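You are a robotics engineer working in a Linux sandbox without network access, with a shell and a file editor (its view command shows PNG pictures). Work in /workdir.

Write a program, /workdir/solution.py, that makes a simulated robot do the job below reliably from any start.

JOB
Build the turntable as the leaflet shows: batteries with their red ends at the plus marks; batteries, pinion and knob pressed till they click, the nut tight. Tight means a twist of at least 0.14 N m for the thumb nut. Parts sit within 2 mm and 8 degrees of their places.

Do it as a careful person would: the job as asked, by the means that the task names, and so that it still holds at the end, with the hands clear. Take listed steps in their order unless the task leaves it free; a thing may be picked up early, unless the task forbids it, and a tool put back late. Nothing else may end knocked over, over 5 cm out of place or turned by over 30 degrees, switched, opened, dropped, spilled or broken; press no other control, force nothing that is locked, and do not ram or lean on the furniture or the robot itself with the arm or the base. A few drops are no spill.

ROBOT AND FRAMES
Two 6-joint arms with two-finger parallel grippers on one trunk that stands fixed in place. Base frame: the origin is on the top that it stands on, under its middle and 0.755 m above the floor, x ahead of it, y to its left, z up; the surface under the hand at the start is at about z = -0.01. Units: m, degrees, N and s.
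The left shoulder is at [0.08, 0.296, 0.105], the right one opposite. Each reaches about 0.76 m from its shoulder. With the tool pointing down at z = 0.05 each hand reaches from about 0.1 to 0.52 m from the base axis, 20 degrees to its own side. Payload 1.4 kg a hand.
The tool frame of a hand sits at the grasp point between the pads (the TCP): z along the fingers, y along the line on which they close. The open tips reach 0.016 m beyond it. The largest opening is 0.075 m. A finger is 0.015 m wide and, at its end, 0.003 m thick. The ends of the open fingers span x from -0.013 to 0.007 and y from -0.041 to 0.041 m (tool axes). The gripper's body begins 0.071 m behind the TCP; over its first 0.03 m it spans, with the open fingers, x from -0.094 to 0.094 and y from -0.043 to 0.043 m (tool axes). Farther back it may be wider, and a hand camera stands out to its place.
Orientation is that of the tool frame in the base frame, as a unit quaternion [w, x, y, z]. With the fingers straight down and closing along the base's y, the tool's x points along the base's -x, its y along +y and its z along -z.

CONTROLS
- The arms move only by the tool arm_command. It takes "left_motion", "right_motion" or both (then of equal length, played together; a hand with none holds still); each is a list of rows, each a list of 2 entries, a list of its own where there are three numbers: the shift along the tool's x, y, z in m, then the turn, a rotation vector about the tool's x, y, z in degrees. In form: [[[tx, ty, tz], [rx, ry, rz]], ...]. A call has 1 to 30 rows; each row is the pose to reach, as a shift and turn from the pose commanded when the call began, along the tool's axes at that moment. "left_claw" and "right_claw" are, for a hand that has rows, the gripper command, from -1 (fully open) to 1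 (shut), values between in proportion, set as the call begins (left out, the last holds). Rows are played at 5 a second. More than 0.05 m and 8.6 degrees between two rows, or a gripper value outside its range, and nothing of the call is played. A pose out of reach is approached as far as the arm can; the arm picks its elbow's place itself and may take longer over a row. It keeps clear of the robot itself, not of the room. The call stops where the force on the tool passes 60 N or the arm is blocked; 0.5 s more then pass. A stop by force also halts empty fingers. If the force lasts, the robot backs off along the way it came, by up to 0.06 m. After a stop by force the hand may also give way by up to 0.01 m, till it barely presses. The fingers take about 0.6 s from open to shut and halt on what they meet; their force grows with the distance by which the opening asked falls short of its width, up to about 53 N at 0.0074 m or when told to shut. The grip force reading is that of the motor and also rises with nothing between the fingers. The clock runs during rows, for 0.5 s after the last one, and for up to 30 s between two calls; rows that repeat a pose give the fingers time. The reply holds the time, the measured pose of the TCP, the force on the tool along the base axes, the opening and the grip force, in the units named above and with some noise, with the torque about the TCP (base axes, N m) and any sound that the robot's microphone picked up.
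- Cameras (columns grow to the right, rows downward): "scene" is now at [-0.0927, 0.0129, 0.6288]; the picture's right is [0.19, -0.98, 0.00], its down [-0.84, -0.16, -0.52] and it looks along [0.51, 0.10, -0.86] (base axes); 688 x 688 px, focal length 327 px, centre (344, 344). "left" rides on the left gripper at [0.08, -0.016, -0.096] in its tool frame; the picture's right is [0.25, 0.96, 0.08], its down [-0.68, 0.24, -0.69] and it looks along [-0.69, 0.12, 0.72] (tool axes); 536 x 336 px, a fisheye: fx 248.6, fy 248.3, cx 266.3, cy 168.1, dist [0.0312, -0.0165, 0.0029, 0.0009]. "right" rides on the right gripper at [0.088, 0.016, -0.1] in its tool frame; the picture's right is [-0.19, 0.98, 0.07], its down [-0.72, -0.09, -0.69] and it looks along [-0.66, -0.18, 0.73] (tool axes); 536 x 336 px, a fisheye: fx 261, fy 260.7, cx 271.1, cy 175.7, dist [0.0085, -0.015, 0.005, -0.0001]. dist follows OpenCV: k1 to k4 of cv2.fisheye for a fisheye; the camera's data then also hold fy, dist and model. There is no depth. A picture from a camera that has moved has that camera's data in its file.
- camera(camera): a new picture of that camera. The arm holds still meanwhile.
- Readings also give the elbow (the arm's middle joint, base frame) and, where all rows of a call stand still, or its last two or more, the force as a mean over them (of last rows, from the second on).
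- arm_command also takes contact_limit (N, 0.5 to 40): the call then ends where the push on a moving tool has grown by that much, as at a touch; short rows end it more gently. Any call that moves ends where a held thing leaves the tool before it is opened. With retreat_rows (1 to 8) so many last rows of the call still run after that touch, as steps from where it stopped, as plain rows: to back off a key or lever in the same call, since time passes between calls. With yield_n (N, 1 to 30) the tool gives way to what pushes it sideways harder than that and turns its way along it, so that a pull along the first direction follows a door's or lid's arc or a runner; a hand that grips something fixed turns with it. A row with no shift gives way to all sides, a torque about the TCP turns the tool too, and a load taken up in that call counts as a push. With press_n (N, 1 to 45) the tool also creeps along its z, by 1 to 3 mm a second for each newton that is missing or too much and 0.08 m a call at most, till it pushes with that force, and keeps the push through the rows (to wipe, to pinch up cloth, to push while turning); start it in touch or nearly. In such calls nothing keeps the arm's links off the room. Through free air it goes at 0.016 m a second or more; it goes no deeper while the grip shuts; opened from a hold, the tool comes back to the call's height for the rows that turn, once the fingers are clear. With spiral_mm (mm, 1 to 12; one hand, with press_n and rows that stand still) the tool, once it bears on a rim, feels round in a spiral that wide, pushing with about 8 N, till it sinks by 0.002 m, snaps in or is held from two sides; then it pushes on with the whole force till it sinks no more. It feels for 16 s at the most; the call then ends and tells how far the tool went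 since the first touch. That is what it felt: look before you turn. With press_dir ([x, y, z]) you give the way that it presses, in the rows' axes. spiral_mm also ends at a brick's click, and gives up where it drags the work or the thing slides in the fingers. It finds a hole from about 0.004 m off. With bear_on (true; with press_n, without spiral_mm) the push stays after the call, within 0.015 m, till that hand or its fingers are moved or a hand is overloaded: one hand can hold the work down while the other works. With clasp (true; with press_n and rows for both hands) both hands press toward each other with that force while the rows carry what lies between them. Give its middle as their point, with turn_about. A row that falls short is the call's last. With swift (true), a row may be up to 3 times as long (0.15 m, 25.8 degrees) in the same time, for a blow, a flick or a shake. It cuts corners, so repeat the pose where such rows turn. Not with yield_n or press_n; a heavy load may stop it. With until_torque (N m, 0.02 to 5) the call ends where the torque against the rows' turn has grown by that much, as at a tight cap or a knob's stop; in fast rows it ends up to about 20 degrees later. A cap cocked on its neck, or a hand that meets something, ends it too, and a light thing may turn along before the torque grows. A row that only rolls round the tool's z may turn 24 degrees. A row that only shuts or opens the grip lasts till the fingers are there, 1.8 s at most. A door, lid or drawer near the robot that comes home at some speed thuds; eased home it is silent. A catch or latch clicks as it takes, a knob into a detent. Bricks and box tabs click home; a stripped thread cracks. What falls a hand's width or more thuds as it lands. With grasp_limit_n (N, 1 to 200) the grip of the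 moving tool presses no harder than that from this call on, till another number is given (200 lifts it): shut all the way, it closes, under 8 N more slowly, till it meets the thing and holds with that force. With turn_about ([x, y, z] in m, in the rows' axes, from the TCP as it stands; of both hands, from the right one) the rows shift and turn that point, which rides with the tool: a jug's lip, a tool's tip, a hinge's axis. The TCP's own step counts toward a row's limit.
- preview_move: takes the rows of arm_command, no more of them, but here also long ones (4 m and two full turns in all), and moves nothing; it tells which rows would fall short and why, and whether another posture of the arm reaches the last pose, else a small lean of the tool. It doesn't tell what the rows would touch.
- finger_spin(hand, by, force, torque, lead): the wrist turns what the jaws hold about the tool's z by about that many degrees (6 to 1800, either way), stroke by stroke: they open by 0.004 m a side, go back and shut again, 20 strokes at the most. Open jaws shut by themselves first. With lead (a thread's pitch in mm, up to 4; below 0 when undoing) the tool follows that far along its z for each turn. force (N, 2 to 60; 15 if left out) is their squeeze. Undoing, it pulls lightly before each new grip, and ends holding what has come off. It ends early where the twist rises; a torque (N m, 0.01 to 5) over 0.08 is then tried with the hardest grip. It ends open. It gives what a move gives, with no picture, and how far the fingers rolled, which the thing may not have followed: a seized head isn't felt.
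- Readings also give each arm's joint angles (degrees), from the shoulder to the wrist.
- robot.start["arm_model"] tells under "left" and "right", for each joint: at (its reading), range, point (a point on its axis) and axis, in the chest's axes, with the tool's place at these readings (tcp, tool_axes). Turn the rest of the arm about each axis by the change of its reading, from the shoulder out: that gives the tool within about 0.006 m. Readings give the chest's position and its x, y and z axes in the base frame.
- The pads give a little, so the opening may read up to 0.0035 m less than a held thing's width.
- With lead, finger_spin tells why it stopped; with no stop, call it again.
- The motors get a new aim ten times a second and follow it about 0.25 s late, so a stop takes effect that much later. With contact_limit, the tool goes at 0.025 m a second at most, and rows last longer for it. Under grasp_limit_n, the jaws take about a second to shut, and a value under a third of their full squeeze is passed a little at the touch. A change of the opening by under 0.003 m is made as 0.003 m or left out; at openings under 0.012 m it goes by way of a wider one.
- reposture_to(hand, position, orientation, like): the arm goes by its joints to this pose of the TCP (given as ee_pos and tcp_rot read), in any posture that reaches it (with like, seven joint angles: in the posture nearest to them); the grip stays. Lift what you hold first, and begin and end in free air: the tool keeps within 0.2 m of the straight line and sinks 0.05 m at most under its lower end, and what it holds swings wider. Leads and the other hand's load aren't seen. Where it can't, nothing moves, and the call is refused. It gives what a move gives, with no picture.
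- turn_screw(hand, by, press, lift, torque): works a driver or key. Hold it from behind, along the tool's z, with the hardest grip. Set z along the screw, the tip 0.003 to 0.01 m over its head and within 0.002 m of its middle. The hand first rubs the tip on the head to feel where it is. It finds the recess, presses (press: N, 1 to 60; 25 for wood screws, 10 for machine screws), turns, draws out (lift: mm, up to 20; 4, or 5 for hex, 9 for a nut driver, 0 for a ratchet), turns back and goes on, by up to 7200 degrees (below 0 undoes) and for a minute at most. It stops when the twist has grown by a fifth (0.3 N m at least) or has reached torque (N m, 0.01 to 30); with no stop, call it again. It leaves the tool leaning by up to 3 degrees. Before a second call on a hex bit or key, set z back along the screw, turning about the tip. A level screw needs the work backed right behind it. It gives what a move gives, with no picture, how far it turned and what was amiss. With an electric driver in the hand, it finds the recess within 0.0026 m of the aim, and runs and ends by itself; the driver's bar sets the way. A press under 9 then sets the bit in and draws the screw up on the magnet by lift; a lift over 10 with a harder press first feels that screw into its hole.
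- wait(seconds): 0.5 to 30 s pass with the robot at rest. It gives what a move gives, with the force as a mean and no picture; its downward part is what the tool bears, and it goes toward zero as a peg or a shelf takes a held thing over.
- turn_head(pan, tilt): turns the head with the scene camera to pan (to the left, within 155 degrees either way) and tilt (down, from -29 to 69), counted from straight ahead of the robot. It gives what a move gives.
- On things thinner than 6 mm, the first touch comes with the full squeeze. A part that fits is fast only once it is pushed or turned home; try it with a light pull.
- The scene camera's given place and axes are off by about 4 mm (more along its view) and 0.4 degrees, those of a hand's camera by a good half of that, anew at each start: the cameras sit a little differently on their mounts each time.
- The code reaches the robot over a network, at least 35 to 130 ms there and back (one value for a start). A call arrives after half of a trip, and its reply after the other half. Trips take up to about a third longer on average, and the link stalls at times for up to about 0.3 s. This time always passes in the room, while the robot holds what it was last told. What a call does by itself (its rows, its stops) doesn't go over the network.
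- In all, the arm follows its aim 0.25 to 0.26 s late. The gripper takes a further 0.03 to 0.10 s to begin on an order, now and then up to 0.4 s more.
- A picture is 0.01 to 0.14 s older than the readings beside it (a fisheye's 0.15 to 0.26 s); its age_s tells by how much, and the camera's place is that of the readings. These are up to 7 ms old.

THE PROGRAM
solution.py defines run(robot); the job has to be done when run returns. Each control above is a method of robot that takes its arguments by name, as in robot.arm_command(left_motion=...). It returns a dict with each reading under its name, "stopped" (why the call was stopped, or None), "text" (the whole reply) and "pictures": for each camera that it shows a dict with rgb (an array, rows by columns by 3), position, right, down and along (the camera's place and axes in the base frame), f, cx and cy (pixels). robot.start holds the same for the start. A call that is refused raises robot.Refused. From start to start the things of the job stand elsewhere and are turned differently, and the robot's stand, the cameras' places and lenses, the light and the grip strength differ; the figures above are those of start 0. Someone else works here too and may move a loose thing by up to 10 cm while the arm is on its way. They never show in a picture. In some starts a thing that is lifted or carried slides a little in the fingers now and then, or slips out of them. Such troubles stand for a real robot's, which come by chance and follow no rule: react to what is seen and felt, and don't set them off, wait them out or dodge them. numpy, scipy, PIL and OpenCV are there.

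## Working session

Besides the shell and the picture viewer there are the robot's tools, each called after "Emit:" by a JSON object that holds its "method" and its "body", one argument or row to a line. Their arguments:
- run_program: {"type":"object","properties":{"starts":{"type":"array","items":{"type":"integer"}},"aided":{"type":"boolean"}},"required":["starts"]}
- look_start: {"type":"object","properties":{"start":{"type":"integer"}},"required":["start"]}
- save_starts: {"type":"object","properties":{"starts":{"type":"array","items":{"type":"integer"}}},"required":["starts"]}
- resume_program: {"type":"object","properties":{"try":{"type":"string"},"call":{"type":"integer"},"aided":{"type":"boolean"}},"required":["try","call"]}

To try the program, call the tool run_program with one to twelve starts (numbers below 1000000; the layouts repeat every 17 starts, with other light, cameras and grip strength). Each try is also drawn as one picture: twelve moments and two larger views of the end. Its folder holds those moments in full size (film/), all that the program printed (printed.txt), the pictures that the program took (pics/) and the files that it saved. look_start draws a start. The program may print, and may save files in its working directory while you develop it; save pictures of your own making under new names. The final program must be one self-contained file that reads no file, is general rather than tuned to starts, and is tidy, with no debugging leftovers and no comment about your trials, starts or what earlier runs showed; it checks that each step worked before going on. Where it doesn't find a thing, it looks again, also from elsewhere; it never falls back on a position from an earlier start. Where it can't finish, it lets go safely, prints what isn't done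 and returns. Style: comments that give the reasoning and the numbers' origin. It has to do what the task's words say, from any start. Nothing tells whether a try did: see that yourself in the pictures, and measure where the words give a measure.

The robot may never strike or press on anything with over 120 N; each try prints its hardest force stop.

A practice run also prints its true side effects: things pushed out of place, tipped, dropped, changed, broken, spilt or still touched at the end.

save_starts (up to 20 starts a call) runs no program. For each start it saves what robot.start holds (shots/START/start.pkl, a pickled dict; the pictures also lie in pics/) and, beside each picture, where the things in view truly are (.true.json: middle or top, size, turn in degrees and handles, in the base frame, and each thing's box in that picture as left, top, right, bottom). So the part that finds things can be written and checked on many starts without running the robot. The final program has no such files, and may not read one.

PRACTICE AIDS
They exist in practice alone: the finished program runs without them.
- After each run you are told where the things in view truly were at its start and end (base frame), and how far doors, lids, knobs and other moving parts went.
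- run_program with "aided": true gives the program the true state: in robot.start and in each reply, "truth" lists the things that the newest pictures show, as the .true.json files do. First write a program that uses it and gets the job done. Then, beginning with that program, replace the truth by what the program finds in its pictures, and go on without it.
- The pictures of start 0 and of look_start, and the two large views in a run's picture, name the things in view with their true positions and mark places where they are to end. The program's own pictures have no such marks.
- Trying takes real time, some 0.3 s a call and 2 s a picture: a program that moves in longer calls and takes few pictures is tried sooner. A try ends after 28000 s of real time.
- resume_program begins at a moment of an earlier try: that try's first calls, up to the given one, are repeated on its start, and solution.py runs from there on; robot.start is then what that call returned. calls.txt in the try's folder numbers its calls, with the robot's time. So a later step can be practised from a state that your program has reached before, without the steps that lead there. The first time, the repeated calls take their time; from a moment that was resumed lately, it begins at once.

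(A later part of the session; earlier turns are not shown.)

```bash
cd /workdir && cat src/50_room.py src/65_search.py
```

```text
# ----------------------------------------------------------------------------
# What is known of the room.
# ----------------------------------------------------------------------------

class Trouble(Exception):
    """A step didn't work."""


class Missing(Trouble):
    """A part has to be looked for again."""

    def __init__(self, part, what="isn't where it was"):
        super().__init__(f"the {part.kind.name} {what}")
        self.part = part


class Defeat(Exception):
    """The job can't be finished."""


class Part:
    """A part that has been seen."""

    def __init__(self, kind, pose):
        self.kind, self.pose = kind, pose
        self.seat = None  # its pose in the housing's frame, once it is built in
        self.visits = 0  # how often a hand has come for it

    @property
    def middle(self):
        return apply(self.pose, self.kind.middle)

    def spread(self, xy, z, tilt, spin):
        return spread(xy, z, tilt, spin, self.pose, self.kind.middle)


class Room:
    def __init__(self):
        self.board = Part(BOARD, np.eye(4))
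        self.housing = None
        self.parts = [self.board, Part(FEET, np.eye(4))]  # the housing will be one of them, too
        self.missed = []  # places where a part was thought to be, and wasn't
        self.failed = []  # tool poses with which a part was to be picked up, and wasn't

    @property
    def level(self):
        return self.board.pose[2, 3]

    def on_board(self, points):
        """Points' x and y in the board's frame, in mm."""
        return np.moveaxis(apply(inverse(self.board.pose), points), -1, 0)[:2] / MM

    def in_housing(self, points):
        """Whether points lie between the housing's walls."""
        return (abs(apply(inverse(self.housing.pose), points)[..., :2]) < (97 * MM, 102 * MM)).all(-1)

    def ground(self, points):
        """The height of the bare table, the board or the housing's floor below these points."""
        heights = self.level - BOARD_THICKNESS * MM * ~board_covers(*self.on_board(points))
        if self.housing not in self.parts:
            return heights
        return np.where(self.in_housing(points), self.housing.pose[2, 3] + FLOOR * MM, heights)

    def is_flat_under(self, part):
        return np.ptp(self.ground(part.middle + part.kind.reach * circle(12))) == 0

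    def sunk(self, part):
        """How deep a part's pose puts it into the ground. The board's edge is known to within 6 mm."""
        skin = apply(part.pose, part.kind.skin)
        return (self.ground(skin[:, None] + 6 * MM * circle(4)).min(1) - skin[:, 2]).max()

    def wall_gaps(self, points):
        x, y = self.on_board(points)
        return np.minimum(BACK_WALL - x, SIDE_WALLS - abs(y)) * MM

    def is_open(self, points):
        """Whether a part can lie there: on the table, within the walls, and not under the leaflet."""
        x, y = self.on_board(points)
        return (x > TABLE_EDGE) & (self.wall_gaps(points) > 0) & ((x < LEAFLET_FOOT[0]) | (y < LEAFLET_FOOT[1]))

    def place(self, part, pose):
        part.pose = pose
        for other in self.parts:
            if other.seat is not None:
                other.pose = self.housing.pose @ other.seat

    def loose(self, kind):
        return [part for part in self.parts if part.kind is kind and part.seat is None]

    def beside(self, part):
        """Solids and poses of the other parts, which may hide this one or stand behind it."""
        return [(other.kind.solids, other.pose) for other in self.parts if other is not part
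                and length(part.middle - other.middle) < part.kind.reach + other.kind.reach + 0.05]

    def points(self, without=None):
        """Points on everything that stands on the table."""
        return np.vstack([apply(self.board.pose, LEAFLET),
                          *(apply(part.pose, part.kind.skin) for part in self.parts if part is not without)])

    def off_floor(self, points):
        """These points without those of the housing's floor, as a part may have fallen onto that."""
        return points[~self.in_housing(points) | (points[:, 2] > self.ground(points) + 2 * MM)]


# ----------------------------------------------------------------------------
# Finding things: colours, seen from above, suggest places; fitted outlines decide.
# ----------------------------------------------------------------------------

SURE = 0.62  # parts get marks from about 0.5 up, shadows and other things up to 0.6
CELL = 2.5 * MM
TABLE = np.mgrid[-0.1:0.7:CELL, -0.65:0.85:CELL, 0:1].transpose(1, 2, 3, 0)[:, :, 0]


def from_above(pictures, images, heights):
    """The mean of some images, one for each picture, over the table's cells.

    Near views count most, and nan stands for pixels that tell nothing.
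    """
    points = TABLE + np.multiply.outer(heights, UP)
    total, weights = np.zeros(TABLE.shape[:2]), np.full(TABLE.shape[:2], 0.02)
    for picture, image in zip(pictures, images):
        # Farther off than twice the camera's height, the view is too flat to be of use.
        cell, reach = (picture.eye - TABLE[0, 0])[:2] / CELL, 2 * abs(picture.eye[2]) / CELL
        near = tuple(slice(max(0, int(middle - reach)), int(middle + reach) + 1) for middle in cell)
        values = picture.sample(picture.pixels(points[near]), np.float32(np.where(picture.clear > 0.5, image, np.nan)))
        weight = ~np.isnan(values) * (0.2 / length(points[near] - picture.eye)) ** 4
        total[near] += weight * np.nan_to_num(values)
        weights[near] += weight
    return np.float32(total / weights)


def around(reach):
    """x and y (mm) of a square of cells round the origin."""
    count = int(reach / CELL)
    return np.mgrid[-count:count + 1, -count:count + 1] * CELL / MM


def find_board(room, pictures):
    """Places the board where its near edge and its notch best divide blue from wood."""
    blueness = [np.tanh(4 * (picture.smooth @ [-1, 0, 1]) / (picture.smooth @ [1, 0, 1] + 0.1) + 0.4)
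                for picture in pictures]
    seen = from_above(pictures, blueness, room.level)
    x, y = around(0.62)
    shape = np.float32(board_covers(x, y))
    border = (shape - cv2.GaussianBlur(shape, (0, 0), 15 * MM / CELL)) * (x < 120) * (abs(y) < 540)

    def match(yaw):
        turned = cv2.warpAffine(border, cv2.getRotationMatrix2D((len(x) // 2,) * 2, yaw, 1), x.shape)
        _, score, _, cell = cv2.minMaxLoc(cv2.filter2D(seen, -1, turned, borderType=cv2.BORDER_CONSTANT))
        return score, yaw, cell[::-1]

    _, yaw, _ = max(map(match, np.arange(-30.0, 31, 3)))
    _, yaw, cell = max(map(match, np.arange(yaw - 2, yaw + 2.1, 0.25)))
    room.board.pose = placed(turn(z=yaw), TABLE[cell] + room.level * UP)


def balance_colours(arm, pictures):
    """Sets a camera's gains so that the board comes out in its own blue."""
    room = arm.room
    points = TABLE[board_covers(*room.on_board(TABLE)) & room.is_open(TABLE)][::7] + room.level * UP
    colours = np.vstack([picture.colours_at(points)[picture.sees(points)] for picture in pictures])
    blueness = colours[:, 2] - colours[:, 0]
    arm.gains = arm.gains * BOARD_BLUE / np.median(colours[blueness > np.percentile(blueness, 30)], axis=0)


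def patches(room, seen, radius, count):
    """The places where a round patch of this radius stands out most in a view from above."""
    distance = np.hypot(*around(radius + 0.015)) * MM
    inside, outside = distance < radius, (distance > radius) & (distance < radius + 0.015)
    score = cv2.filter2D(seen * room.is_open(TABLE), -1, inside / inside.sum() - outside / outside.sum())
    places = []
    for _ in range(count):
        place = TABLE[np.unravel_index(score.argmax(), score.shape)]
        places.append(place + room.ground(place) * UP)
        score[length(TABLE - place) < radius + 0.012] = -1
    return places


def blotted(cells, shape):
    """A mask of this shape that covers a cloud of cells and the small gaps between them."""
    cells, mask = cells.round().astype(int), np.zeros(shape, np.uint8)
    mask[tuple(cells[((cells >= 0) & (cells < shape)).all(1)].T)] = 1
    return cv2.morphologyEx(mask, cv2.MORPH_CLOSE, None)


def sight(room, part, picture, doubt, slide=0, nudge=np.zeros(6)):
    """Fits a part near its last pose, after a nudge and after sliding its outline by up to so many px."""
    solids, others = part.kind.solids, [picture.hand, *room.beside(part)]
    start, reaches = nudged(part.pose, nudge), (6, 4, 2.5)
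    if slide:
        start = slid(picture, solids, start, others, slide)
        # If the outline fits best over there, the part may well be there.
        doubt = doubt + np.outer(*[difference(part.pose, start)] * 2)
    if slide > 20:
        reaches = (10, *reaches)
    return Fit(picture, solids, part.pose, doubt, others, reaches, start)


def sight_big(room, part, picture):
    """Fits a big part that may be some centimetres and degrees off. A fit that has caught only some of
    the edges, with a support from 0.3 to 0.7, is mostly a better start for another."""
    doubt = spread(30, 30, 6, 10)
    fits = [sight(room, part, picture, doubt, 40)]
    while len(fits) < 4 and 0.3 < fits[-1].support < 0.7:
        fits.append(sight(room, part, picture, doubt, 40, difference(part.pose, fits[-1].pose)))
    return max(fits, key=lambda fit: fit.support)


def find_big(room, kind, pictures):
    """The housing or the platter, in pictures whose poses may still be some degrees off."""
    grey = kind.solids[0].shades.mean()
    images = [likeness(picture.smooth, grey, hue_spread=0.12, shade_spread=1.5) for picture in pictures]
    places = patches(room, from_above(pictures, images, room.level + FLOOR * MM), kind.radius, 3)
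    # The fit takes in a turn of 8 degrees; turns nearly square to the board are tried first.
    skews, sides = ((0,), (0,)) if kind is PLATTER else ((0, 15, -15, 30, -30, 45), (0, 90, 180, 270))
    for skew, side, place, aside in itertools.product(skews, sides, places, (0, *0.03 * circle(4))):
        rim = place + 0.1 * circle(24)
        views = sorted(pictures, key=lambda view: -view.sees(rim).mean() / length(view.eye - place))[:3]
        guess = Part(kind, placed(room.board.pose, place + aside) @ turn(z=skew + side))
        best = max((sight_big(room, guess, view) for view in views), key=lambda fit: fit.support * (fit.count > 80))
        log('big', kind.name, skew, side, aside, round(best.support, 2))
        if best.support > 0.7 and best.count > 80:
            return Part(kind, placed(turn(z=heading(best.pose[:3, 0])), np.r_[best.pose[:2, 3], place[2]]))
    return None


def resemblance(room, part, pose, picture):
    """How well the picture's colours agree with those of the part at this pose, from 0 to 1."""
    kind = part.kind
    core = apply(pose, kind.middle + 0.7 * (kind.skin[::1 + len(kind.skin) // 80] - kind.middle))
    rays = unit(core - picture.eye)
    depth, colours = cast_rays([(kind.solids, pose)], picture.eye, rays)
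    shown = picture.sees(core) & (depth < cast_rays(room.beside(part), picture.eye, rays)[0])
    alike = likeness(picture.colours_at(core)[shown], colours[shown], 0.5, 2.0 if kind.solids[0].mirrors else 1.0)
    return alike.sum() / max(shown.sum(), len(core) / 2)


def mark_of(room, part, fit, picture):
    """How much a fit looks like the part, by its edges and its colours, from 0 to 1."""
    return (fit.support + fit.weakest) / 2 * resemblance(room, part, fit.pose, picture) ** 0.4


def postures(room, kind, body, place):
    """The ways in which a part may rest with this body of it over a place."""
    turns = [turn(z=spin) for spin in ((0, 30, 60) if kind is RED_GEAR else (0,))]
    if kind.rolls:
        turns += [turn(z=yaw) @ turn(y=90) for yaw in range(0, 360, 24)]
    grounds = room.ground(place + kind.reach * circle(12))
    rests = list(itertools.product(turns, set(grounds)))
    if len(rests) > len(turns):
        # It may also lean on the board's edge.
        downhill = unit((grounds.mean() - grounds) @ circle(12))
        rests += [(swing(UP, UP + downhill * np.ptp(grounds) / kind.reach) @ pose, grounds.min()) for pose in turns]
    poses = []
    for pose, ground in rests:
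        x, y, _ = place - apply(pose, UP * (body.bottom + body.top) / 2)
        poses.append(placed(pose, (x, y, ground - apply(pose, kind.skin)[:, 2].min())))
    return poses


def lay_to_rest(room, part):
    """Takes a tilt and a height out of a part's pose that are more likely the fit's error than true."""
    axis = part.pose[:3, 2]
    nearest = UP * np.sign(axis[2]) if abs(axis[2]) > 0.7 else unit(axis * [1, 1, 0])
    if np.radians(angle_between(axis, nearest)) * part.kind.reach < (5 if room.is_flat_under(part) else 2.5) * MM:
        part.pose = about(part.middle, swing(axis, nearest)) @ part.pose
    part.pose = shift(z=max(0, room.sunk(part) - 1 * MM)) @ part.pose


def near_views(pictures, place):
    """Up to three pictures that show a place from about as near as any does."""
    views = sorted((view for view in pictures if view.sees(place + 0.015 * circle(8)).all()),
                   key=lambda view: length(view.eye - place))
    return [view for view in views[:3] if length(view.eye - place) < 1.5 * length(views[0].eye - place)]


def rate(room, part, views):
    """Fits a guess to some pictures, and gives it a mark from 0 to 1."""
    if not views:
        return 0
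    # The guess may be off by much of the part's length, but hardly in height.
    part.pose = sight(room, part, views[0], part.spread(20, 1.5, 6, 10), slide=18).pose
    doubt, marks, counts = part.spread(5, 2, 8, 10), [0], [1]
    for view in views:
        fit = sight(room, part, view, doubt, slide=6)
        marks.append(mark_of(room, part, fit, view))
        counts.append(fit.count)
        if max(marks) < 0.25:
            break
        if view is views[0] or fit.support > 0.5:
            part.pose, doubt = fit.pose, fit.doubt + part.spread(1.5, 0.7, 0.3, 0.3)
    return np.average(marks, weights=counts)


def plausibility(room, part):
    """Under 1 for a guess that cuts into something known, that lies although such parts
    mostly stand, or that is where a hand has gone in vain."""
    kind, points = part.kind, apply(inverse(part.pose), room.off_floor(room.points()))
    inside = (length(points[:, :2]) < kind.radius - 3 * MM) & (abs(points[:, 2] - kind.height / 2) < kind.height / 2)
    lying = {BATTERY: 1, POST: 0.95, KNOB: 0.95}.get(kind, 0.8)
    misses = sum(length(place - part.middle) < 0.02 for place in room.missed)
    return (0.75 if inside.sum() > 5 else 1) * (lying if part.pose[2, 2] < 0.7 else 1) * 0.9 ** min(misses, 3)


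def search(room, kind, pictures, hunches):
    """The mark and the best guess for a part of this kind that isn't known yet. Hunches are places to try first."""
    known, best = room.off_floor(room.points(without=room.board)), (0, None)
    hidden = [cv2.resize(blotted(view.pixels(known)[:, ::-1] / 4 - 0.4, view.size[::-1] // 4), view.size)
              for view in pictures]

    def suggest(body, cue):
        images = (np.where(mask, np.nan, cue(view, body)) for view, mask in zip(pictures, hidden))
        # At this height there is the body, whether it stands or lies.
        seen = from_above(pictures, images, room.ground(TABLE) + min(body.top, 2 * kind.radius) - 2 * MM)
        seen *= 1 - blotted((known - TABLE[0, 0])[:, :2] / CELL, seen.shape)
        return [(body, place) for place in patches(room, seen, body.radius, 8)]

    def colour(view, body):
        return likeness(view.smooth, body.shades[1], 0.5, 0.9) * view.standing_out

    def shape(view, body):
        return view.roundness(0.8 * view.focal[0] * body.radius / (view.eye[2] - room.level))

    def seeds():
        yield from ((kind.solids[0], place) for place in hunches)
        by_colour = [*itertools.chain(*zip(*(suggest(body, colour) for body in kind.solids[:2])))]
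        yield from by_colour[:4]
        # Bright metal takes on the colours of what is round it.
        yield from suggest(kind.solids[0], shape)
        yield from by_colour[4:]

    for body, place in seeds():
        views = near_views(pictures, place)
        for pose in postures(room, kind, body, place):
            part = Part(kind, pose)
            mark = rate(room, part, views)
            if mark > best[0]:
                best = max(best, (mark * plausibility(room, part), part), key=lambda entry: entry[0])
        log('search', kind.name, place * 1e3, best[0])
        if best[0] > SURE:
            break
    return best
```

```bash
cd /workdir && cat src/75_survey.py src/80_plan.py
```

```text
# ----------------------------------------------------------------------------
# Getting to know the table.
# ----------------------------------------------------------------------------

def look_round(arms, offset):
    """Pictures from the lookouts, as (arm, data). The right arm only turns its hand toward its wall."""
    lookouts = {"left": [(swivel, 0) for swivel in (-70, -50, -25, 0, 25, 50, 75, 100)],
                "right": [(70, 0), (50, 0), (25, 0), (10, -90), (10, -45), (0, 0)]}
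    shots = []
    for arm in arms:
        for swivel, yaw in lookouts[arm.side]:
            view = arm.lookout(swivel, yaw + offset)
            arm.play(arm.links.sweep(arm.pose, view) + [view])
            arm.look()
            shots.append((arm, arm.data))
    return shots


def developed(shots, only=None):
    return [arm.develop(data, OPEN) for arm, data in shots if only in (arm, None)]


def get_bearings(room, arms):
    """Finds the board, the housing and the platter, and calibrates the arms on them. Returns the pictures."""
    for arm in arms:
        arm.play(arm.links.sweep(arm.pose, arm.lookout(arm.links.joints(arm.pose)[0])), width=OPEN)
        calibrate_mount(arm)
    shots = []
    for offset in (0, 20, -20):
        shots += look_round(arms, offset)
        find_board(room, developed(shots))
        for arm in arms:
            balance_colours(arm, developed(shots, arm))
        room.housing = find_big(room, HOUSING, developed(shots))
        platter = find_big(room, PLATTER, developed(shots))
        if room.housing and platter:
            break
    else:
        raise Defeat("the housing or the platter isn't to be seen")
    room.parts += [room.housing, platter]
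    calibrate_links(room, arms, platter)
    room.board.pose[2, 3] = room.housing.pose[2, 3]
    find_board(room, developed(shots))
    for arm in arms:
        arm.choose_rest()
    return developed(shots)


def photograph(arms, point, height, side=UP):
    """A list with a picture of a point, taken from about this side; empty if no arm gets there."""
    for arm in sorted(arms, key=lambda arm: length(arm.links.base - point)):
        options, space = [], Space(arm)
        for yaw, pitch, roll, angle in itertools.product(
                range(-120, 121, 20), (-20, 0, 20, 35), (-25, 0, 25), (22, 32)):
            view = viewpoint(arm, point, height, yaw, pitch, roll, angle)
            off_side = angle_between((view @ arm.mount)[:3, 3] - point, side)
            options.append((length(np.array([off_side / 25, pitch / 25, roll / 25, yaw / 150])) ** 2, view))
        _, view = cheapest(options, lambda view: 2 * space.cost(view, OPEN, enough=0.025), limit=2 * CRAMPED)
        if view is not None:
            with contextlib.suppress(Trouble):
                arm.travel(view, OPEN)
                return [arm.look()]
    log('no view', point)
    return []


def survey(room, arms, stagger=0.0):
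    """Pictures all over the open table, in a winding order. Each covers about 0.15 m each way."""
    spots = np.array([(x, y + stagger, 0) for row, y in enumerate(np.linspace(-0.5, 0.5, 8))
                      for x in np.linspace(-0.27, 0.1, 4)[::(-1) ** row] - stagger / 2])
    spots = [spot for spot in apply(room.board.pose, spots)
             if room.is_open(spot) and all(length((spot - arm.links.base)[:2]) > 0.09 for arm in arms)]
    return [picture for spot in spots for picture in photograph(arms, spot, 0.125)]


def close_ups(arms, point, sides):
    return [picture for side in sides for picture in photograph(arms, point, 0.075, side)]


def hollowness(kind, pose, picture):
    """How much darker than its rim the middle of a part's underside is."""
    middle, rim = (np.median(picture.colours_at(apply(pose, radius * circle(12))))
                   for radius in (1.5 * MM, 0.75 * kind.radius))
    return np.log((rim + 0.05) / (middle + 0.05))


def glint(kind, pose, picture):
    """How much a small spot near a part's top outshines what is round it."""
    spots = cv2.morphologyEx(np.log(picture.smooth + 0.1), cv2.MORPH_TOPHAT, np.ones((5, 5))).max(-1)
    near = np.mgrid[-3:4, -3:4, -3:8].reshape(3, 1, -1).T + kind.top * UP
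    return picture.sample(picture.pixels(apply(pose, near * MM)), spots).max()


def tell_ends(room, arms, part):
    """A lying knob or post has about the same outline either way round. But the knob has a dark hole in its
    underside and the post a glinting ball on its top. Good views of either give 0.5 to 0.8, others under 0.4."""
    kind, evidence = part.kind, 0
    cue, flip = hollowness if kind is KNOB else glint, about(UP * kind.top * MM / 2, turn(x=180))
    for yaw in (0, 180, 35, 215, -35, 145):
        for picture in close_ups(arms, part.middle, [UP + 1.5 * apply(turn(z=yaw), part.pose[:3, 2])]):
            fit = sight(room, part, picture, part.spread(4, 1, 2, 6), slide=10)
            if fit.support > 0.55:
                part.pose = fit.pose
            evidence += np.maximum(0, [cue(kind, pose, picture) for pose in (fit.pose, fit.pose @ flip)]) ** 2 @ (1, -1)
            log('ends', round(evidence, 2), round(fit.support, 2))
        if abs(evidence) > 0.7 ** 2:
            break
    if evidence < 0:
        part.pose = part.pose @ flip


def find(room, arms, kind, pictures):
    """Adds one more part of a kind to the room. A doubtful guess gets close pictures, and after
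    every two of those the table is photographed anew. The list of pictures grows."""
    hunches = []
    # The more pictures have failed to show anything better, the less of a mark a guess needs.
    for attempt, needed in enumerate((SURE, 0.54, 0.5, 0.47, 0.44, 0.42, 0.4, 0.37, 0.34)):
        mark, part = search(room, kind, pictures, hunches)
        log('FIND', kind.name, attempt, round(mark, 2), part and part.middle * 1e3, part and part.pose[:3, 2])
        if mark > needed:
            if kind in (KNOB, POST) and part.pose[2, 2] < 0.7:
                tell_ends(room, arms, part)
            lay_to_rest(room, part)
            room.parts.append(part)
            return
        if part and attempt % 3 < 2:
            hunches.insert(0, part.middle)
            pictures += close_ups(arms, part.middle, UP + apply(turn(z=70 * attempt), [(0, 0.8, 0), (0, -0.8, 0)]))
        else:
            pictures += survey(room, arms, 0.07 * np.cos(attempt))
    raise Defeat(f"a {kind.name} isn't to be seen")


def find_again(room, arms, part):
    """Looks for a part that has been moved or has fallen, beginning round its last place."""
    room.parts = [other for other in room.parts if other is not part]
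    room.missed.append(part.middle)
    middle = np.r_[part.middle[:2], room.level]
    pictures = [picture for spot in (middle, *(middle + 0.08 * circle(8)[::2]))
                for picture in photograph(arms, spot, 0.125)]
    if part is room.housing or part.kind is PLATTER:
        found = find_big(room, part.kind, pictures) or find_big(room, part.kind, survey(room, arms))
        if not found:
            raise Trouble(f"the {part.kind.name} isn't to be seen")
        room.parts.append(part)
        room.place(part, found.pose)
    else:
        find(room, arms, part.kind, pictures)


def find_plus_sides(room, pictures):
    """For each bay, the side in y that is redder: there are the plus mark and a red end plate."""
    sides = []
    for x in BAYS:
        redness = 0
        patch = np.array(list(itertools.product(range(x - 5, x + 6, 2), range(26, 46, 2), [FLOOR]))) * MM
        ends = [apply(room.housing.pose, patch * [1, side, 1]) for side in (1, -1)]
        for picture in pictures:
            if picture.sees(np.vstack(ends)).all():
                change = (picture.colours_at(ends[0]) - picture.colours_at(ends[1])).mean(0)
                redness += change @ [2, -1, -1] / length(picture.eye - ends[0][0]) ** 4
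        log('redness', redness)
        sides.append(1 if redness > 0 else -1)
    return sides


# ----------------------------------------------------------------------------
# Planning how a part gets to its seat: in one go, or by way of free spots on the
# table, where it is stood up, turned round or left for the other arm.
# ----------------------------------------------------------------------------

PINCH = 11 * MM  # along the tool's z, the middle of the patch with which the fingertips hold
TIPS = np.array([(x, y, 16) for x in (-5, 7) for y in (-1, 1)])  # mm, but y is only a side
SPINS = np.array([turn(z=spin) for spin in range(0, 360, 6)])
HEADROOM = 10  # mm by which a hand must be able to rise straight from the table
SPARE, SPARE_IF_CRAMPED, SPARE_AT_SEAT = 14, 10, 5  # mm by which the fingers open wider than a part


def grips(kind, fine):
    """(lean, height): the hand leans about the line on which the fingers close, and they hold the
    part this high (mm) on its axis. Near the table a hand leans by little more than 45 degrees,
    so leans near 45 serve to stand a part up. The fine ones are for parts in cramped places."""
    upright, halfway = (0, 12, 18, 24, 30, 36) if fine else (0, 12, 24, 36), (43, 47, 52)
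    lying = np.arange(60, 136, 7.5 if fine else 15) if kind.rolls else ()
    found = [(lean, kind.top / 2) for lean in lying]
    if kind is BATTERY:
        found += [(lean, kind.top / 2) for lean in halfway]
        found += itertools.product((*halfway, *lying) if fine else (), (8, kind.top - 8))
    else:
        for lean in upright + halfway:
            corner = 5 * np.cos(np.radians(lean)) + 7 * np.sin(np.radians(lean))
            found.append((lean, min(kind.top - 2, kind.top - kind.depth + corner)))
    return sorted({(side * lean, height) for lean, height in found for side in (-1, 1)})


def opening_for(kind, pose, tool):
    """The least opening that lets the fingers, 22 mm broad near their tips, pass a part that may lie askew."""
    skew = np.arcsin(min(0.8, abs(pose[:3, 2] @ tool[:3, 1])))
    return kind.width / np.cos(skew) + min(22, kind.top) * np.tan(skew)


def spins_of(pose, square=False):
    """Turns about a part's axis that leave it as it was."""
    return SPINS[::len(SPINS) // 4] if square else turn(z=heading(pose[2, :3])) @ SPINS


def ground_rises(room, tools, width, margin=0):
    """How much higher (mm) tool poses have to be for the fingertips to clear the ground at this
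    opening, even if they come down by the margin (mm) to one side."""
    tips = (TIPS * [1, width / 2 + 2.5, 1] * MM) @ tools[..., :3, :3].swapaxes(-1, -2) + tools[..., None, :3, 3]
    ground = room.ground(tips[..., None, :] + margin * MM * circle(4)).max(-1)
    return ((ground - tips[..., 2]) / MM + 0.5).max(-1, initial=0)


def rated(room, kind, tools):
    """(cost, tool pose) for those of some poses in which a hand can hold such a part near the ground."""
    # Where the fingertips would meet the ground, they have to hold the part less deeply.
    rises, rolls = ground_rises(room, tools, kind.width), tools[:, 2, 1]
    tools[:, 2, 3] += rises * MM
    losses = rises / np.sqrt(1.001 - rolls ** 2)
    tilts = np.degrees(np.arccos(-tools[:, 2, 2].clip(-1, 1)))
    costs = (tilts / 20) ** 2 + (losses / 1.5) ** 2 + (rolls / 0.3) ** 2
    usable = (tilts < 57) & (losses < 4)
    return list(zip(costs[usable], tools[usable]))


def grasps(room, kind, pose, grip, skews):
    """(cost, tool pose) for the ways to hold a part at this pose with this grip. The fingers
    may come askew to the part's axis by some angles, as they turn it when they close."""
    lean, height = grip
    pinched = pose @ shift(z=height * MM) @ spins_of(pose, kind is RED_GEAR)
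    # The fingers slant out toward their back, and have to fit between the clips of a battery's bay.
    hold = DOWN @ turn(y=lean) @ shift(2 * MM * (kind is BATTERY), 0, -PINCH)
    return [(cost + (skew / 15) ** 2, tool) for skew in skews
            for cost, tool in rated(room, kind, pinched @ turn(x=skew) @ hold)]


def best_grasp(space, kind, options, opening, leeway, headroom, ask=True):
    """The cost and the pose of the best of these grasps that has room, and from which the hand can
    rise straight by the headroom (mm). opening is a function of the pose. The robot may be asked, too."""
    def cost(tool):
        if space.links.slack(shift(z=headroom * MM) @ tool) < 0:
            return np.inf
        cramp = space.cost(tool, kind.width - 2, opening(tool), daring=DARING)
        if cramp > leeway * CRAMPED:
            return np.inf
        failures = sum(length(difference(tool, other)) < 15 for other in space.room.failed)
        return (cramp + failures + (space.links.joints(tool)[5] / 150) ** 2
                + ground_rises(space.room, tool, opening(tool), margin=6) / 2)

    return cheapest(options, cost, lambda tool: ask and space.refusal(tool, opening(tool)))


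def free_spots(room, arms, part):
    """Roomy places for a part: some that both arms reach well, and some near where it is."""
    kind, spots = part.kind, TABLE[::8, ::8].reshape(-1, 3)
    spots = spots[(spots[:, 0] > 0.13) & room.is_open(spots) & (room.wall_gaps(spots) > 0.13)]
    spots = spots + np.outer(room.ground(spots), UP)
    gaps = KDTree(room.points(without=part)[:, :2]).query(spots[:, :2])[0] - kind.reach
    uneven = (room.ground(spots[:, None] + (kind.reach + 0.012) * circle(16)) != spots[:, 2:]).mean(1)
    # The platter is too big to keep off the board's edge, but also to tilt much on it.
    flaws = 8 * short(gaps, 0.06) + np.where(gaps < 0.012, np.inf, uneven * (4 if kind is PLATTER else 1000))
    reaches = np.array([length((spots - arm.links.base)[:, :2]) for arm in arms])
    chosen = []
    for costs in (flaws + (reaches.max(0) / 0.3) ** 4,
                  flaws + ((reaches.min(0) - 0.28) / 0.08) ** 2 + 4 * length(spots - part.middle)):
        for _ in range(4):
            if costs.min() < 30:
                chosen.append(spots[costs.argmin()])
                costs[length(spots - chosen[-1]) < 0.05] = np.inf
    return chosen


def stopovers(room, arms, part):
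    """Poses in which a part may be put down on its way."""
    kind, turns = part.kind, []
    if kind is not BATTERY:
        turns += [turn(z=spin) for spin in ((0, 45) if kind is RED_GEAR else (0,))]
    if kind is BATTERY or part.pose[2, 2] < 0.7:
        turns += [turn(z=yaw) @ turn(y=90) for yaw in range(0, 360, 45)]
    poses = []
    for pose, spot in itertools.product(turns, free_spots(room, arms, part)):
        lowest = apply(pose, kind.skin)[:, 2].min()
        poses.append(placed(pose, spot - np.r_[apply(pose, kind.middle)[:2], lowest]))
    return poses


class Leg:
    """One carry: the arm takes the part with this tool pose and opening, and brings it to the stop or its seat."""

    def __init__(self, part, arm, tool, opening, stop):
        self.part, self.arm, self.tool, self.opening, self.stop = part, arm, tool, opening, stop


def plan(room, arms, part, seat, leeway, limit):
    """The cost and the first leg of the best way for a part into its seat. The first arm builds."""
    kind, fine = part.kind, leeway > 1
    places = [part.pose, room.housing.pose @ seat.pose, *stopovers(room, arms, part)]
    spaces = {arm: Space(arm, without=part) for arm in arms}
    holds = set(itertools.product(range(len(arms)), grips(kind, fine)))
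    # A long part that lies is turned most easily.
    skew = 20 if kind.height > 3 * kind.radius and abs(part.pose[2, 2]) < 0.7 else 10
    skews = skew * np.arange(-2, 3) if fine else (0,)

    @functools.cache
    def options(place, grip):
        found = sorted(grasps(room, kind, places[place], grip, (0,) if place else skews), key=lambda entry: entry[0])
        # Awkward grasps are only worth a thought where there is no choice of the place.
        return [entry for entry in found if entry[0] < found[0][0] + (2 if place > 1 else 12 * leeway)]

    def least(place, grip):
        return min((cost for cost, _ in options(place, grip)), default=np.inf)

    def opening(place, tool):
        spare = SPARE_AT_SEAT if place == 1 else SPARE_IF_CRAMPED if fine and place == 0 else SPARE
        return opening_for(kind, places[place], tool) + spare

    @functools.cache
    def best(place, hold, ask):
        return best_grasp(spaces[arms[hold[0]]], kind, options(place, hold[1]), functools.partial(opening, place),
                          leeway, seat.headroom + 6 if place == 1 else HEADROOM, ask)

    # The nodes are places, by their numbers, and holds; each step joins one with the other.
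    def steps_from(node):
        for other in range(1, len(places)) if node in holds else holds:
            (arm, grip), place = (node, other) if node in holds else (other, node)
            if place != 1 and length(places[place][:3, 3] - arms[arm].links.base) < (0.5 if place else 0.68):
                yield 2 + 0.3 * arm + least(place, grip), other
            elif place == 1 and arm == 0 and (kind is not BATTERY or grip[1] == kind.top / 2):
                # A leaning hand matters most at the seat, where it has to be exact.
                yield 6 * least(place, grip), other

    def more_cost(a, b):
        hold, place = (a, b) if a in holds else (b, a)
        return best(place, hold, place == 0 and hold in asked)[0] - least(place, hold[1])

    # Asking the robot takes time, so it is only asked about the first grasp of the way that leads.
    asked = set()
    cost, path = shortest_path(steps_from, more_cost, limit)
    while path and path[1] not in asked:
        asked.add(path[1])
        cost, path = shortest_path(steps_from, more_cost, limit)
    log('plan', kind.name, part.middle * 1e3, leeway, round(cost, 1), [(n[0], *np.round(n[1]).tolist()) if n in holds else (places[n][:3, 3] * 1e3).round().tolist() for n in path])
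    if not path:
        return np.inf, None
    _, tool = best(0, path[1], True)
    log('first grasp', round(_, 1), 'z', tool[:3, 2], 'y', tool[:3, 1], round(opening(0, tool)))
    return cost, Leg(part, arms[path[1][0]], tool, opening(0, tool), None if path[2] == 1 else places[path[2]])


def next_leg(room, arms, seat):
    """The first leg for the part that is easiest to bring to a seat."""
    # Easy ways, even with a stop, cost under 14. Else a closer look at all grips is worth its time.
    for leeway, limit in ((1, 15), (1.3, np.inf), (3, np.inf)):
        best = limit, None
        for part in sorted(room.loose(seat.kind), key=lambda part: length(part.middle - room.housing.middle)):
            best = min(best, plan(room, arms, part, seat, leeway, best[0] - 1), key=lambda entry: entry[0])
        if best[1]:
            return best[1]
    # A part that no hand gets at has most likely been seen wrongly.
    raise Missing(room.loose(seat.kind)[0], "is out of both hands' reach")
```

```bash
cd /workdir && cat src/85_handle.py src/90_assemble.py
```

```text
# ----------------------------------------------------------------------------
# Picking parts up and putting them down.
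# ----------------------------------------------------------------------------

def see_loose(room, part, picture, slide, doubt=None, least_mark=0.27):
    """Corrects a part's pose by a picture, and returns the doubt that is left."""
    wide = part.spread(6, 2, 1, 5) if room.is_flat_under(part) else part.spread(8, 6, 4, 5)
    fit = sight(room, part, picture, wide if doubt is None else doubt, slide)
    if fit.support < 0.75:
        # The outline may have caught the wrong one of two edges that run side by side.
        other = max((sight(room, part, picture, wide, slide, side * nudge)
                     for nudge in np.linalg.cholesky(wide).T for side in (-1, 1)), key=lambda each: each.support)
        log('NOTE refit', round(fit.support, 2), round(other.support, 2))
        if other.support > fit.support + 0.2:
            fit = other
    mark = mark_of(room, part, fit, picture)
    log('loose', part.kind.name, (fit.pose[:3, 3] - part.pose[:3, 3]) * 1e3, difference(part.pose, fit.pose)[3:], round(fit.support, 2), fit.count, 'mark', round(mark, 2)); show('loose', room, part, fit.pose, picture)
    if mark < least_mark:
        raise Missing(part)
    part.pose = fit.pose
    # A picture tells least about the distance, and the ground sets a bound to that.
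    backward = picture.eye - part.middle
    part.pose = shift(*backward / backward[2] * max(0, room.sunk(part) - 3 * MM)) @ part.pose
    # From one place of the arm to the next, its errors change a little.
    return fit.doubt + part.spread(1.2, 1.2, 0.2, 1)


def see_load(arm, picture):
    """Corrects the held part's pose in the fingers. Along the line of sight one picture tells
    little, so the part is taken to be about as it was gripped, unless it has plainly slid."""
    room, part = arm.room, arm.held

    def fit_round(grip, deviations, slide):
        part.pose = arm.pose @ grip
        return sight(room, part, picture, wobble(deviations, shift(z=-PINCH) @ grip), slide)

    def is_the_part(other):
        # An outline that leaves the plane between the pads, or the part's colours, has caught something behind it.
        return (abs(apply(inverse(arm.pose) @ other.pose, part.kind.middle)[1]) < 1.3 * MM
                and resemblance(room, part, other.pose, picture) > 0.7 * resemblance(room, part, fit.pose, picture))

    fit = fit_round(arm.first_grip, [1.5, 0.7, 1, 0.5, 1, 0.5], 0)
    if fit.support < 0.75:
        others = [fit_round(arm.grip, [3, 0.7, 4, 0.5, 8, 0.5], slide) for slide in (0, 18)]
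        moved = max([fit, *filter(is_the_part, others)], key=lambda each: each.support)
        log('slid?', round(moved.support, 2), moved.count, difference(fit.pose, moved.pose))
        if moved.support > fit.support + 0.2:
            fit, arm.first_grip = moved, inverse(arm.pose) @ moved.pose
    part.pose, arm.grip = fit.pose, inverse(arm.pose) @ fit.pose
    log('load', part.kind.name, arm.grip[:3, 3] * 1e3, arm.grip[:3, 2], difference(arm.first_grip, arm.grip), round(fit.support, 2), fit.count); show('load', room, part, fit.pose, picture)


def gripped(pose):
    """How a part at this pose in the tool frame comes to lie between the pads as they close."""
    axis = pose[:3, 2]
    pose = about(PINCH * UP, swing(axis, axis * [1, 0, 1])) @ pose
    pose = pose @ turn(z=heading(pose[1, :3]) - 90)
    return shift(y=-pose[1, 3]) @ pose


def reach_for(leg):
    """Brings the open fingers round the part. Returns the tool's pose for the grip."""
    arm, part, room = leg.arm, leg.part, leg.arm.room
    hold = inverse(part.pose) @ leg.tool

    def above(height, aside=0.0):
        return arm.links.raised(part.pose @ hold @ shift(y=aside), height)

    # A view from the side and one from straight above cross at the part, and so give its height.
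    space = Space(arm)
    _, side_view = cheapest([(height / 60 + 0.05 / abs(y), above(height, y))
                             for height in (60, 80) for y in (-0.05, 0.05, -0.03, 0.03)],
                            lambda view: space.cost(view, leg.opening, enough=0.02), limit=CRAMPED)
    arm.travel(above(60) if side_view is None else side_view, leg.opening)
    doubt = see_loose(room, part, arm.look(), 20)
    arm.travel(above(40))
    doubt = see_loose(room, part, arm.look(), 6, doubt)
    planned, seen = (Space(arm, part).cost(tool, leg.opening, daring=DARING) for tool in (leg.tool, above(0)))
    log('cramp', round(planned, 1), round(seen, 1), round(length(difference(leg.tool, above(0))), 1))
    # With each visit, it takes more to make a new plan worth while.
    part.visits += 1
    if seen > max(planned, CRAMPED / 2) + part.visits ** 2:
        raise Trouble(f"the {part.kind.name} leaves the hand less room than it seemed")
    # The lower finger of a rolled hand meets the ground the earlier, the wider the hand is open.
    rise = ground_rises(room, leg.tool, leg.opening)
    for _ in range(3):
        arm.settle(above(rise + 10 + part.kind.depth / 2), 1)
        # A last correction sideways would let the hand sag, so the way ends going down.
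        for height in (4, 0):
            arm.slide(above(rise + height))
            if arm.force[2] > 6 and length(difference(above(rise + height), arm.pose)) > 9:
                raise Trouble("the hand has met something")
        part.pose = sight(room, part, arm.look(), doubt).pose
        log('at grasp', difference(above(rise), arm.pose), round(rise, 1)); truth_of(room, part)
        miss = difference(above(rise), arm.pose)[:3] * [1, 0.7, 1]
        if length(miss) < 2.3:
            break
    # Fingers that closed from farther off would flick the part away. Along the line of sight, the picture may err.
    if length(miss - 0.5 * np.outer(*[unit(arm.mount[:3, 3])] * 2) @ miss) > 5:
        raise Trouble(f"the hand doesn't get down to the {part.kind.name}")
    return above(0)


def close_on(leg, tool):
    """Shuts the fingers on the part, with the tool at this pose."""
    arm, part, room, kind = leg.arm, leg.part, leg.arm.room, leg.part.kind
    if ground_rises(room, leg.tool, leg.opening) > 0.5 or abs(tool[:3, 1] @ part.pose[:3, 2]) > 0.25:
        # The fingers close step by step, so that the hand has time to sink and the part to turn.
        for width in np.arange(kind.width + 1, leg.opening - 3, 4)[::-1]:
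            arm.slide(shift(z=(ground_rises(room, leg.tool, width) - 1.5) * MM) @ tool, width=width)
    arm.set_fingers(0, rows=5)
    if arm.width > kind.width + 2:
        # The fingertips may have caught a wider step just below.
        arm.set_fingers(leg.opening, rows=3)
        arm.slide(shift(z=3 * MM) @ tool)
        arm.set_fingers(0, rows=5)
    if not arm.holds(kind):
        raise Missing(part, "isn't between the fingers")


def pick_up(leg):
    arm, room = leg.arm, leg.arm.room
    room.failed.append(leg.tool)
    tool = reach_for(leg)
    try:
        close_on(leg, tool)
    except Trouble:
        # The hand is about to be drawn back, and mustn't take the part along unawares.
        arm.set_fingers(leg.opening)
        raise
    room.failed.pop()
    arm.held = leg.part
    arm.grip = arm.first_grip = gripped(inverse(arm.pose) @ leg.part.pose)
    arm.lift(50)
    see_load(arm, arm.look())


def best_release(arm, poses, spare, headroom, preference=lambda tool: 0):
    """Of some poses for the held part, the one that leaves the hand the most room."""
    kind = arm.held.kind
    options = [(cost + preference(tool), tool) for cost, tool in rated(arm.room, kind, poses @ inverse(arm.grip))]
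    cost, tool = best_grasp(Space(arm), kind, options, lambda _: kind.width + spare, 3, headroom)
    if tool is None:
        raise Trouble(f"the hand has no room to let go of the {kind.name}")
    log('release', round(cost, 1), arm.links.joints(tool))
    return tool @ arm.grip


def let_go(arm, spare):
    part, arm.held = arm.held, None
    arm.set_fingers(part.kind.width + spare, rows=3)
    clear = arm.links.raised(arm.pose, 45)
    arm.lift(45)
    # The robot halts where a finger that still touched the part comes off it.
    arm.settle(clear, 10)


def put_down(arm, stops):
    """Sets the held part on the table, at one of these poses."""
    part = arm.held
    pose = best_release(arm, np.vstack([stop @ spins_of(stop, part.kind is RED_GEAR) for stop in stops]), SPARE, 0)
    arm.travel(arm.links.raised(pose @ inverse(arm.grip), 50))
    see_load(arm, arm.look())
    for height in (25, 10):
        arm.slide(arm.links.raised(pose @ inverse(arm.grip), height))
    # A hand that still presses would jump down as it opens.
    arm.lift(arm.sink(25, 2))
    log('down', (part.pose[:3, 3] - pose[:3, 3]) * 1e3)
    part.pose = placed(pose, np.r_[part.pose[:2, 3], pose[2, 3]])
    let_go(arm, SPARE)
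    # A part that has toppled still covers some of its outline.
    see_loose(arm.room, part, arm.look(), 12, least_mark=0.45 if part.kind.rolls else 0.27)
    truth_of(arm.room, part)


# ----------------------------------------------------------------------------
# Building parts in.
# ----------------------------------------------------------------------------

# Friction leaves the tool up to 2 mm off its command, depending on the way it came. Coming the
# same way each time makes that error the same, so it can be taken out. Rows: mm up and sideways.
STROKE = ((10, 0), (16, 0), (17, 4), (14, 2), (11, 0), (8, 0), (5, 0), (2.5, 0), (0, 0), (0, 0))
AIMS = np.mgrid[-4:4.1:0.25, -4:4.1:0.25].transpose(1, 2, 0)  # mm round where a seat is seen
PITCH = 1 * MM  # of the spindle's thread
TIGHT = 0.35  # N m: the 0.14 that is asked for, and on top twice the wrist's friction of 0.1


def see_housing(room, picture, slide=0):
    """Corrects the housing's pose, if the picture shows it well enough. Returns False if it should and doesn't."""
    doubt = spread(15, 3, 0.5, 5) if slide else spread(2, 2, 0.4, 0.4)
    before = room.housing.pose
    room.housing.pose = placed(turn(z=heading(before[:3, 0])), before[:3, 3])
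    fit = sight(room, room.housing, picture, doubt, slide)
    # A wrong pose finds edges for up to 0.43 of the outline, or 0.53 if it may slide.
    seen = fit.support > (0.55 if slide else 0.47) and fit.count > 40
    log('housing', difference(before, fit.pose), round(fit.support, 2), fit.count)
    room.place(room.housing, fit.pose if seen else before)
    # A clear view has over 300 points of the outline; past the held platter there are far fewer.
    return seen or fit.count < 150


def see_hole(arm, picture):
    """Turns the held platter's frame to its square hole. The hole mirrors what is below it, so only the
    edges' directions are used: with their angles taken four times, all of a square's sides agree."""
    patch = np.mgrid[-11:11:0.25, -11:11:0.25, PLATTER.top:PLATTER.top + 1].T[0] * MM
    edges = edge_field(picture.sample(picture.pixels(apply(arm.held.pose, patch))))[length(patch[..., :2]) < 11 * MM]
    spin = turn(z=np.angle((edges ** 2 / (abs(edges) + 1e-9)).sum(), deg=True) / 4)
    log('hole', heading(spin[:3, 0]), abs((edges ** 2 / (abs(edges) + 1e-9)).sum()) / abs(edges).sum(), heading((arm.held.pose @ spin)[:3, 0]) % 90); truth_of(arm.room, arm.held)
    arm.grip, arm.first_grip = arm.grip @ spin, arm.first_grip @ spin


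class Fitting:
    """The work on one part, from when it is held over the housing till it sits."""

    def __init__(self, arm, seat):
        self.arm, self.seat, self.room, self.part = arm, seat, arm.room, arm.held
        poses = self.room.housing.pose @ seat.pose @ spins_of(seat.pose)
        if seat.kind is PLATTER:
            # Its square hole has to meet the red gear's square.
            see_hole(arm, arm.look())
            gear, = (part for part in self.room.parts if part.kind is RED_GEAR)
            poses = placed(gear.pose, poses[0, :3, 3]) @ spins_of(gear.pose, square=True)
        # The nut is brought with the wrist turned back, ready to run it on.
        pose = best_release(arm, poses, SPARE_AT_SEAT, seat.headroom,
                            lambda tool: (seat.kind is NUT) * ((arm.links.joints(tool)[5] - 90) / 50) ** 2)
        self.target = placed(inverse(self.room.housing.pose) @ pose, seat.pose[:3, 3])

    def tool_at(self, height):
        """The tool's pose when the part's foot is this high (mm) in the housing, right over its seat."""
        return (self.room.housing.pose @ shift(z=(height - self.seat.place[2]) * MM) @ self.target
                @ inverse(self.arm.grip))

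    def offset(self, height):
        """How far (mm) the part's foot is from that place, along the base's axes."""
        place = apply(self.room.housing.pose, np.r_[self.seat.place[:2], height] * MM)
        return (apply(self.part.pose, self.seat.foot) - place) / MM

    def measure(self):
        """Sees the part and the housing in one picture, so that the arm's errors drop out."""
        picture = self.arm.look()
        see_housing(self.room, picture)
        see_load(self.arm, picture)
        return picture

    def arrive(self):
        """Comes in higher than the spindle, and makes sure that the housing is still there."""
        def high_above():
            return self.arm.links.raised(self.tool_at(self.seat.approach), max(95 - self.seat.approach, 22))

        self.arm.travel(high_above())
        picture = self.arm.look()
        see_load(self.arm, picture)
        if self.seat.kind is PLATTER:
            see_hole(self.arm, picture)
        if not (see_housing(self.room, picture) or see_housing(self.room, picture, slide=30)):
            raise Missing(self.room.housing)
        self.arm.settle(high_above(), 3)

    def stroke(self, move):
        end = shift(*move * MM) @ self.arm.pose
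        sideways = unit(np.cross(UP, end[:3, 3] - self.arm.links.base))
        self.arm.play([shift(*(up * UP + aside * sideways) * MM) @ end for up, aside in STROKE])

    def enter(self, entry):
        """Pecks lightly at the likeliest places, till the part sinks below this height."""
        arm, depth = self.arm, min(4, (entry - self.seat.place[2]) / 2)
        arm.settle(self.tool_at(entry + 17), 1.2)
        self.stroke(-self.offset(entry + 4))
        self.measure()
        log('PECK hover', self.offset(entry))
        aim, move, belief = np.zeros(2), -self.offset(entry - 2), 1 / (1 + length(AIMS) ** 2) ** 2
        for _ in range(20):
            self.stroke(move)
            lag = arm.sink(self.offset(entry - depth - 1)[2], 1.7)
            sight_line = unit(self.part.middle - self.measure().eye)
            height = self.offset(entry)[2]
            log('PECK', aim, self.offset(entry), round(lag, 1), arm.force); truth_of(self.room, self.part)
            if height < -depth or arm.clicked:
                return arm.lift(lag) if lag > 1 else None
            if lag >= 1.7 and height < 4:
                # It rests on the rim, whose height is known: that tells how far from the camera it is.
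                self.part.pose = shift(*np.clip(-height, -2, 2) * MM * sight_line / sight_line[2]) @ self.part.pose
                arm.grip = arm.first_grip = inverse(arm.pose) @ self.part.pose
                belief *= 1 - 0.7 * np.exp(-2 * length(AIMS - self.offset(entry)[:2]) ** 2)
            last, aim = aim, AIMS.reshape(-1, 2)[cv2.GaussianBlur(belief, (0, 0), 2).argmax()]
            # Landings scatter by a millimetre, so only part of each miss is made good.
            move = np.r_[aim - last + 0.6 * (last - self.offset(entry)[:2]), lag]
        raise Trouble(f"the {self.part.kind.name} doesn't find its seat")

    def wiggle(self, twist):
        """Goes once round a small circle, twisting to and fro, to get the part past a step or teeth."""
        start, foot = self.arm.pose, apply(self.part.pose, self.seat.foot)
        self.arm.play([shift(*3 * MM * point) @ about(foot, turn(z=twist * point[1])) @ start
                       for point in np.tile(circle(8), (2, 1))] + [start] * 2)

    def check_over_seat(self):
        if self.seat.clicks and not self.arm.clicked and length(self.offset(self.seat.place[2])[:2]) > 5:
            raise Trouble(f"the {self.part.kind.name} has come down beside its seat")

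    def lower(self):
        """Lets the part slide down to its seat, and presses it home."""
        arm, seat = self.arm, self.seat
        height = seat.place[2]
        for _ in range(5):
            lag = arm.sink(self.offset(height - 4)[2], 3, lambda: -0.5 * self.offset(height)[:2])
            self.measure()
            log('LOWER', self.offset(height), round(lag, 1), arm.force); truth_of(self.room, self.part)
            # Before its click a battery rests on its clips, and the pinion or the knob up to 3.5 mm high.
            if seat.kind is BATTERY or self.offset(height)[2] < (4 if seat.clicks else 2.5):
                break
            self.wiggle(8)
        arm.lift(lag)
        self.check_over_seat()
        if seat.clicks or seat.kind in (MOTOR, POST):
            arm.press(apply(arm.grip, seat.foot), 15, 70 if seat.clicks else 10)
            log('PRESS', arm.clicked)
        self.check_over_seat()

    def push_home(self):
        """Presses on the part's top, in case that the fingers that held it have met the housing first."""
        arm, tips = self.arm, 16 * MM * UP
        top = apply(self.room.housing.pose, self.seat.place * MM)
        top[2] = apply(self.part.pose, self.part.kind.skin)[:, 2].max()
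        arm.set_fingers(4, rows=4)  # so the fingertips straddle a round back or a shaft
        for height in (15, 5):
            arm.settle(placed(arm.pose, top + height * MM * UP) @ shift(*-tips), 1)
        arm.lift(arm.sink(12, 3))
        arm.press(tips, 15, 70)
        log('NOTE push_home', arm.clicked)
        arm.lift(30)
        arm.set_fingers(self.part.kind.width + SPARE)
        if not arm.clicked:
            raise Trouble(f"the {self.part.kind.name} doesn't click")

    def check(self):
        """Looks whether the part, let go of, sits where it should."""
        room, part, picture = self.room, self.part, self.arm.look()
        see_housing(room, picture)
        part.pose = room.housing.pose @ self.target
        seated = sight(room, part, picture, part.spread(0.7, 1, 2, 3))
        free = sight(room, part, picture, part.spread(0.7, 5, 2, 3), slide=10)
        fit = free if free.support > seated.support + 0.05 and free.pose[2, 3] > seated.pose[2, 3] else seated
        part.pose = fit.pose
        log('SEAT', part.kind.name, self.offset(self.seat.place[2]), difference(room.housing.pose @ self.target, fit.pose)[3:], round(fit.support, 2), fit.count); truth_of(room, part); show('seat', room, part, fit.pose, picture)
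        seen, low = fit.support > 0.35, self.offset(self.seat.place[2])[2] < 2.5
        if self.seat.filled and not (seen and low):
            raise Defeat(f"the {part.kind.name} is fast, but doesn't seem to sit right")
        if not seen:
            raise Missing(part)
        if not low:
            raise Trouble(f"the {part.kind.name} sits too high")
        self.note_seated(difference(room.housing.pose @ self.target, fit.pose)[5])

    def note_seated(self, spin=0.0):
        self.part.seat, self.seat.filled = self.target @ turn(z=spin), True
        self.room.place(self.room.housing, self.room.housing.pose)

    def turn_nut(self, angle):
        """Turns the nut clockwise. The light grip slips before the thread could strip.
        Returns whether the nut has come to bear."""
        arm, start, centre = self.arm, self.arm.pose, self.room.housing.pose[:3, 3]
        rows = [about(centre, turn(z=-step)) @ shift(z=-PITCH * step / 360) @ start for step in steps(0, angle, 8)[1:]]
        return bool(arm.play(rows, until_torque=0.12))

    def tighten(self):
        """Twists the nut in small steps with the hardest grip. Returns whether it is tight."""
        arm, centre = self.arm, self.room.housing.pose[:3, 3]
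        arm.set_fingers(0, rows=3, grasp_limit_n=200)
        twists = [0]
        while len(twists) < 16 and min(twists[-2:]) < TIGHT:
            # The last step is repeated in place, so that one noisy reading doesn't end it.
            arm.play([about(centre, turn(z=-0.7 * (twists[-1] < TIGHT))) @ arm.pose] * 3)
            twists.append(arm.moment[2])
        log('TIGHT', np.array(twists))
        return min(twists[-2:]) >= TIGHT

    def screw_down(self):
        arm, links = self.arm, self.arm.links

        def hold(yaw):
            # Fingertips 7 mm above the nut's seat hold it well from the thread's top to its end.
            return placed(turn(z=yaw) @ DOWN, apply(self.room.housing.pose, (self.seat.place + 23 * UP) * MM))

        space = Space(arm)
        yaws = [links.yaw(hold(yaw)) for yaw in range(0, 360, 6) if space.cost(hold(yaw), 40) < 3]
        arm.sink(3, 2)
        # Lifting the nut now would lift the housing, so a stroke that fails is just followed by the next.
        for _ in range(30):
            with contextlib.suppress(Trouble):
                arm.set_fingers(0, rows=4, grasp_limit_n=15)
                if arm.width < NUT.width / 2:
                    break
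                arm.held = self.part
                # 12 degrees are kept for tightening.
                bears = self.turn_nut(np.clip(links.yaw(arm.pose) - min(yaws) - 12, 8, 232))
                log('NUT', min(yaws), max(yaws), bears, arm.moment)
                if bears and self.tighten():
                    print(f"The nut holds a twist that reads {arm.moment[2]:.2f} N m.")
                    return self.note_seated()
            with contextlib.suppress(Trouble):
                arm.held = None
                arm.set_fingers(40, grasp_limit_n=200)
                arm.play([hold(yaw) for yaw in (*np.arange(links.yaw(arm.pose), max(yaws), 8), max(yaws))])
                see_housing(self.room, arm.look()); truth_of(self.room, self.part)
                arm.settle(hold(max(yaws)), 1)
        else:
            raise Defeat("the nut doesn't get tight")
        arm.held = None
        arm.set_fingers(40, grasp_limit_n=200)
        raise Missing(self.part)

    def build_in(self):
        arm, seat = self.arm, self.seat
        self.arrive()
        arm.clicked = False
        try:
            for entry in sorted({seat.approach, seat.entry}, reverse=True):
                self.enter(entry)
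            if seat.kind is NUT:
                self.screw_down()
            else:
                self.lower()
            let_go(arm, SPARE_AT_SEAT)
            if seat.clicks and not arm.clicked:
                self.push_home()
        finally:
            # A click is proof enough, whatever has gone wrong since.
            if seat.clicks and arm.clicked:
                self.note_seated()
        if not seat.clicks:
            self.check()
```

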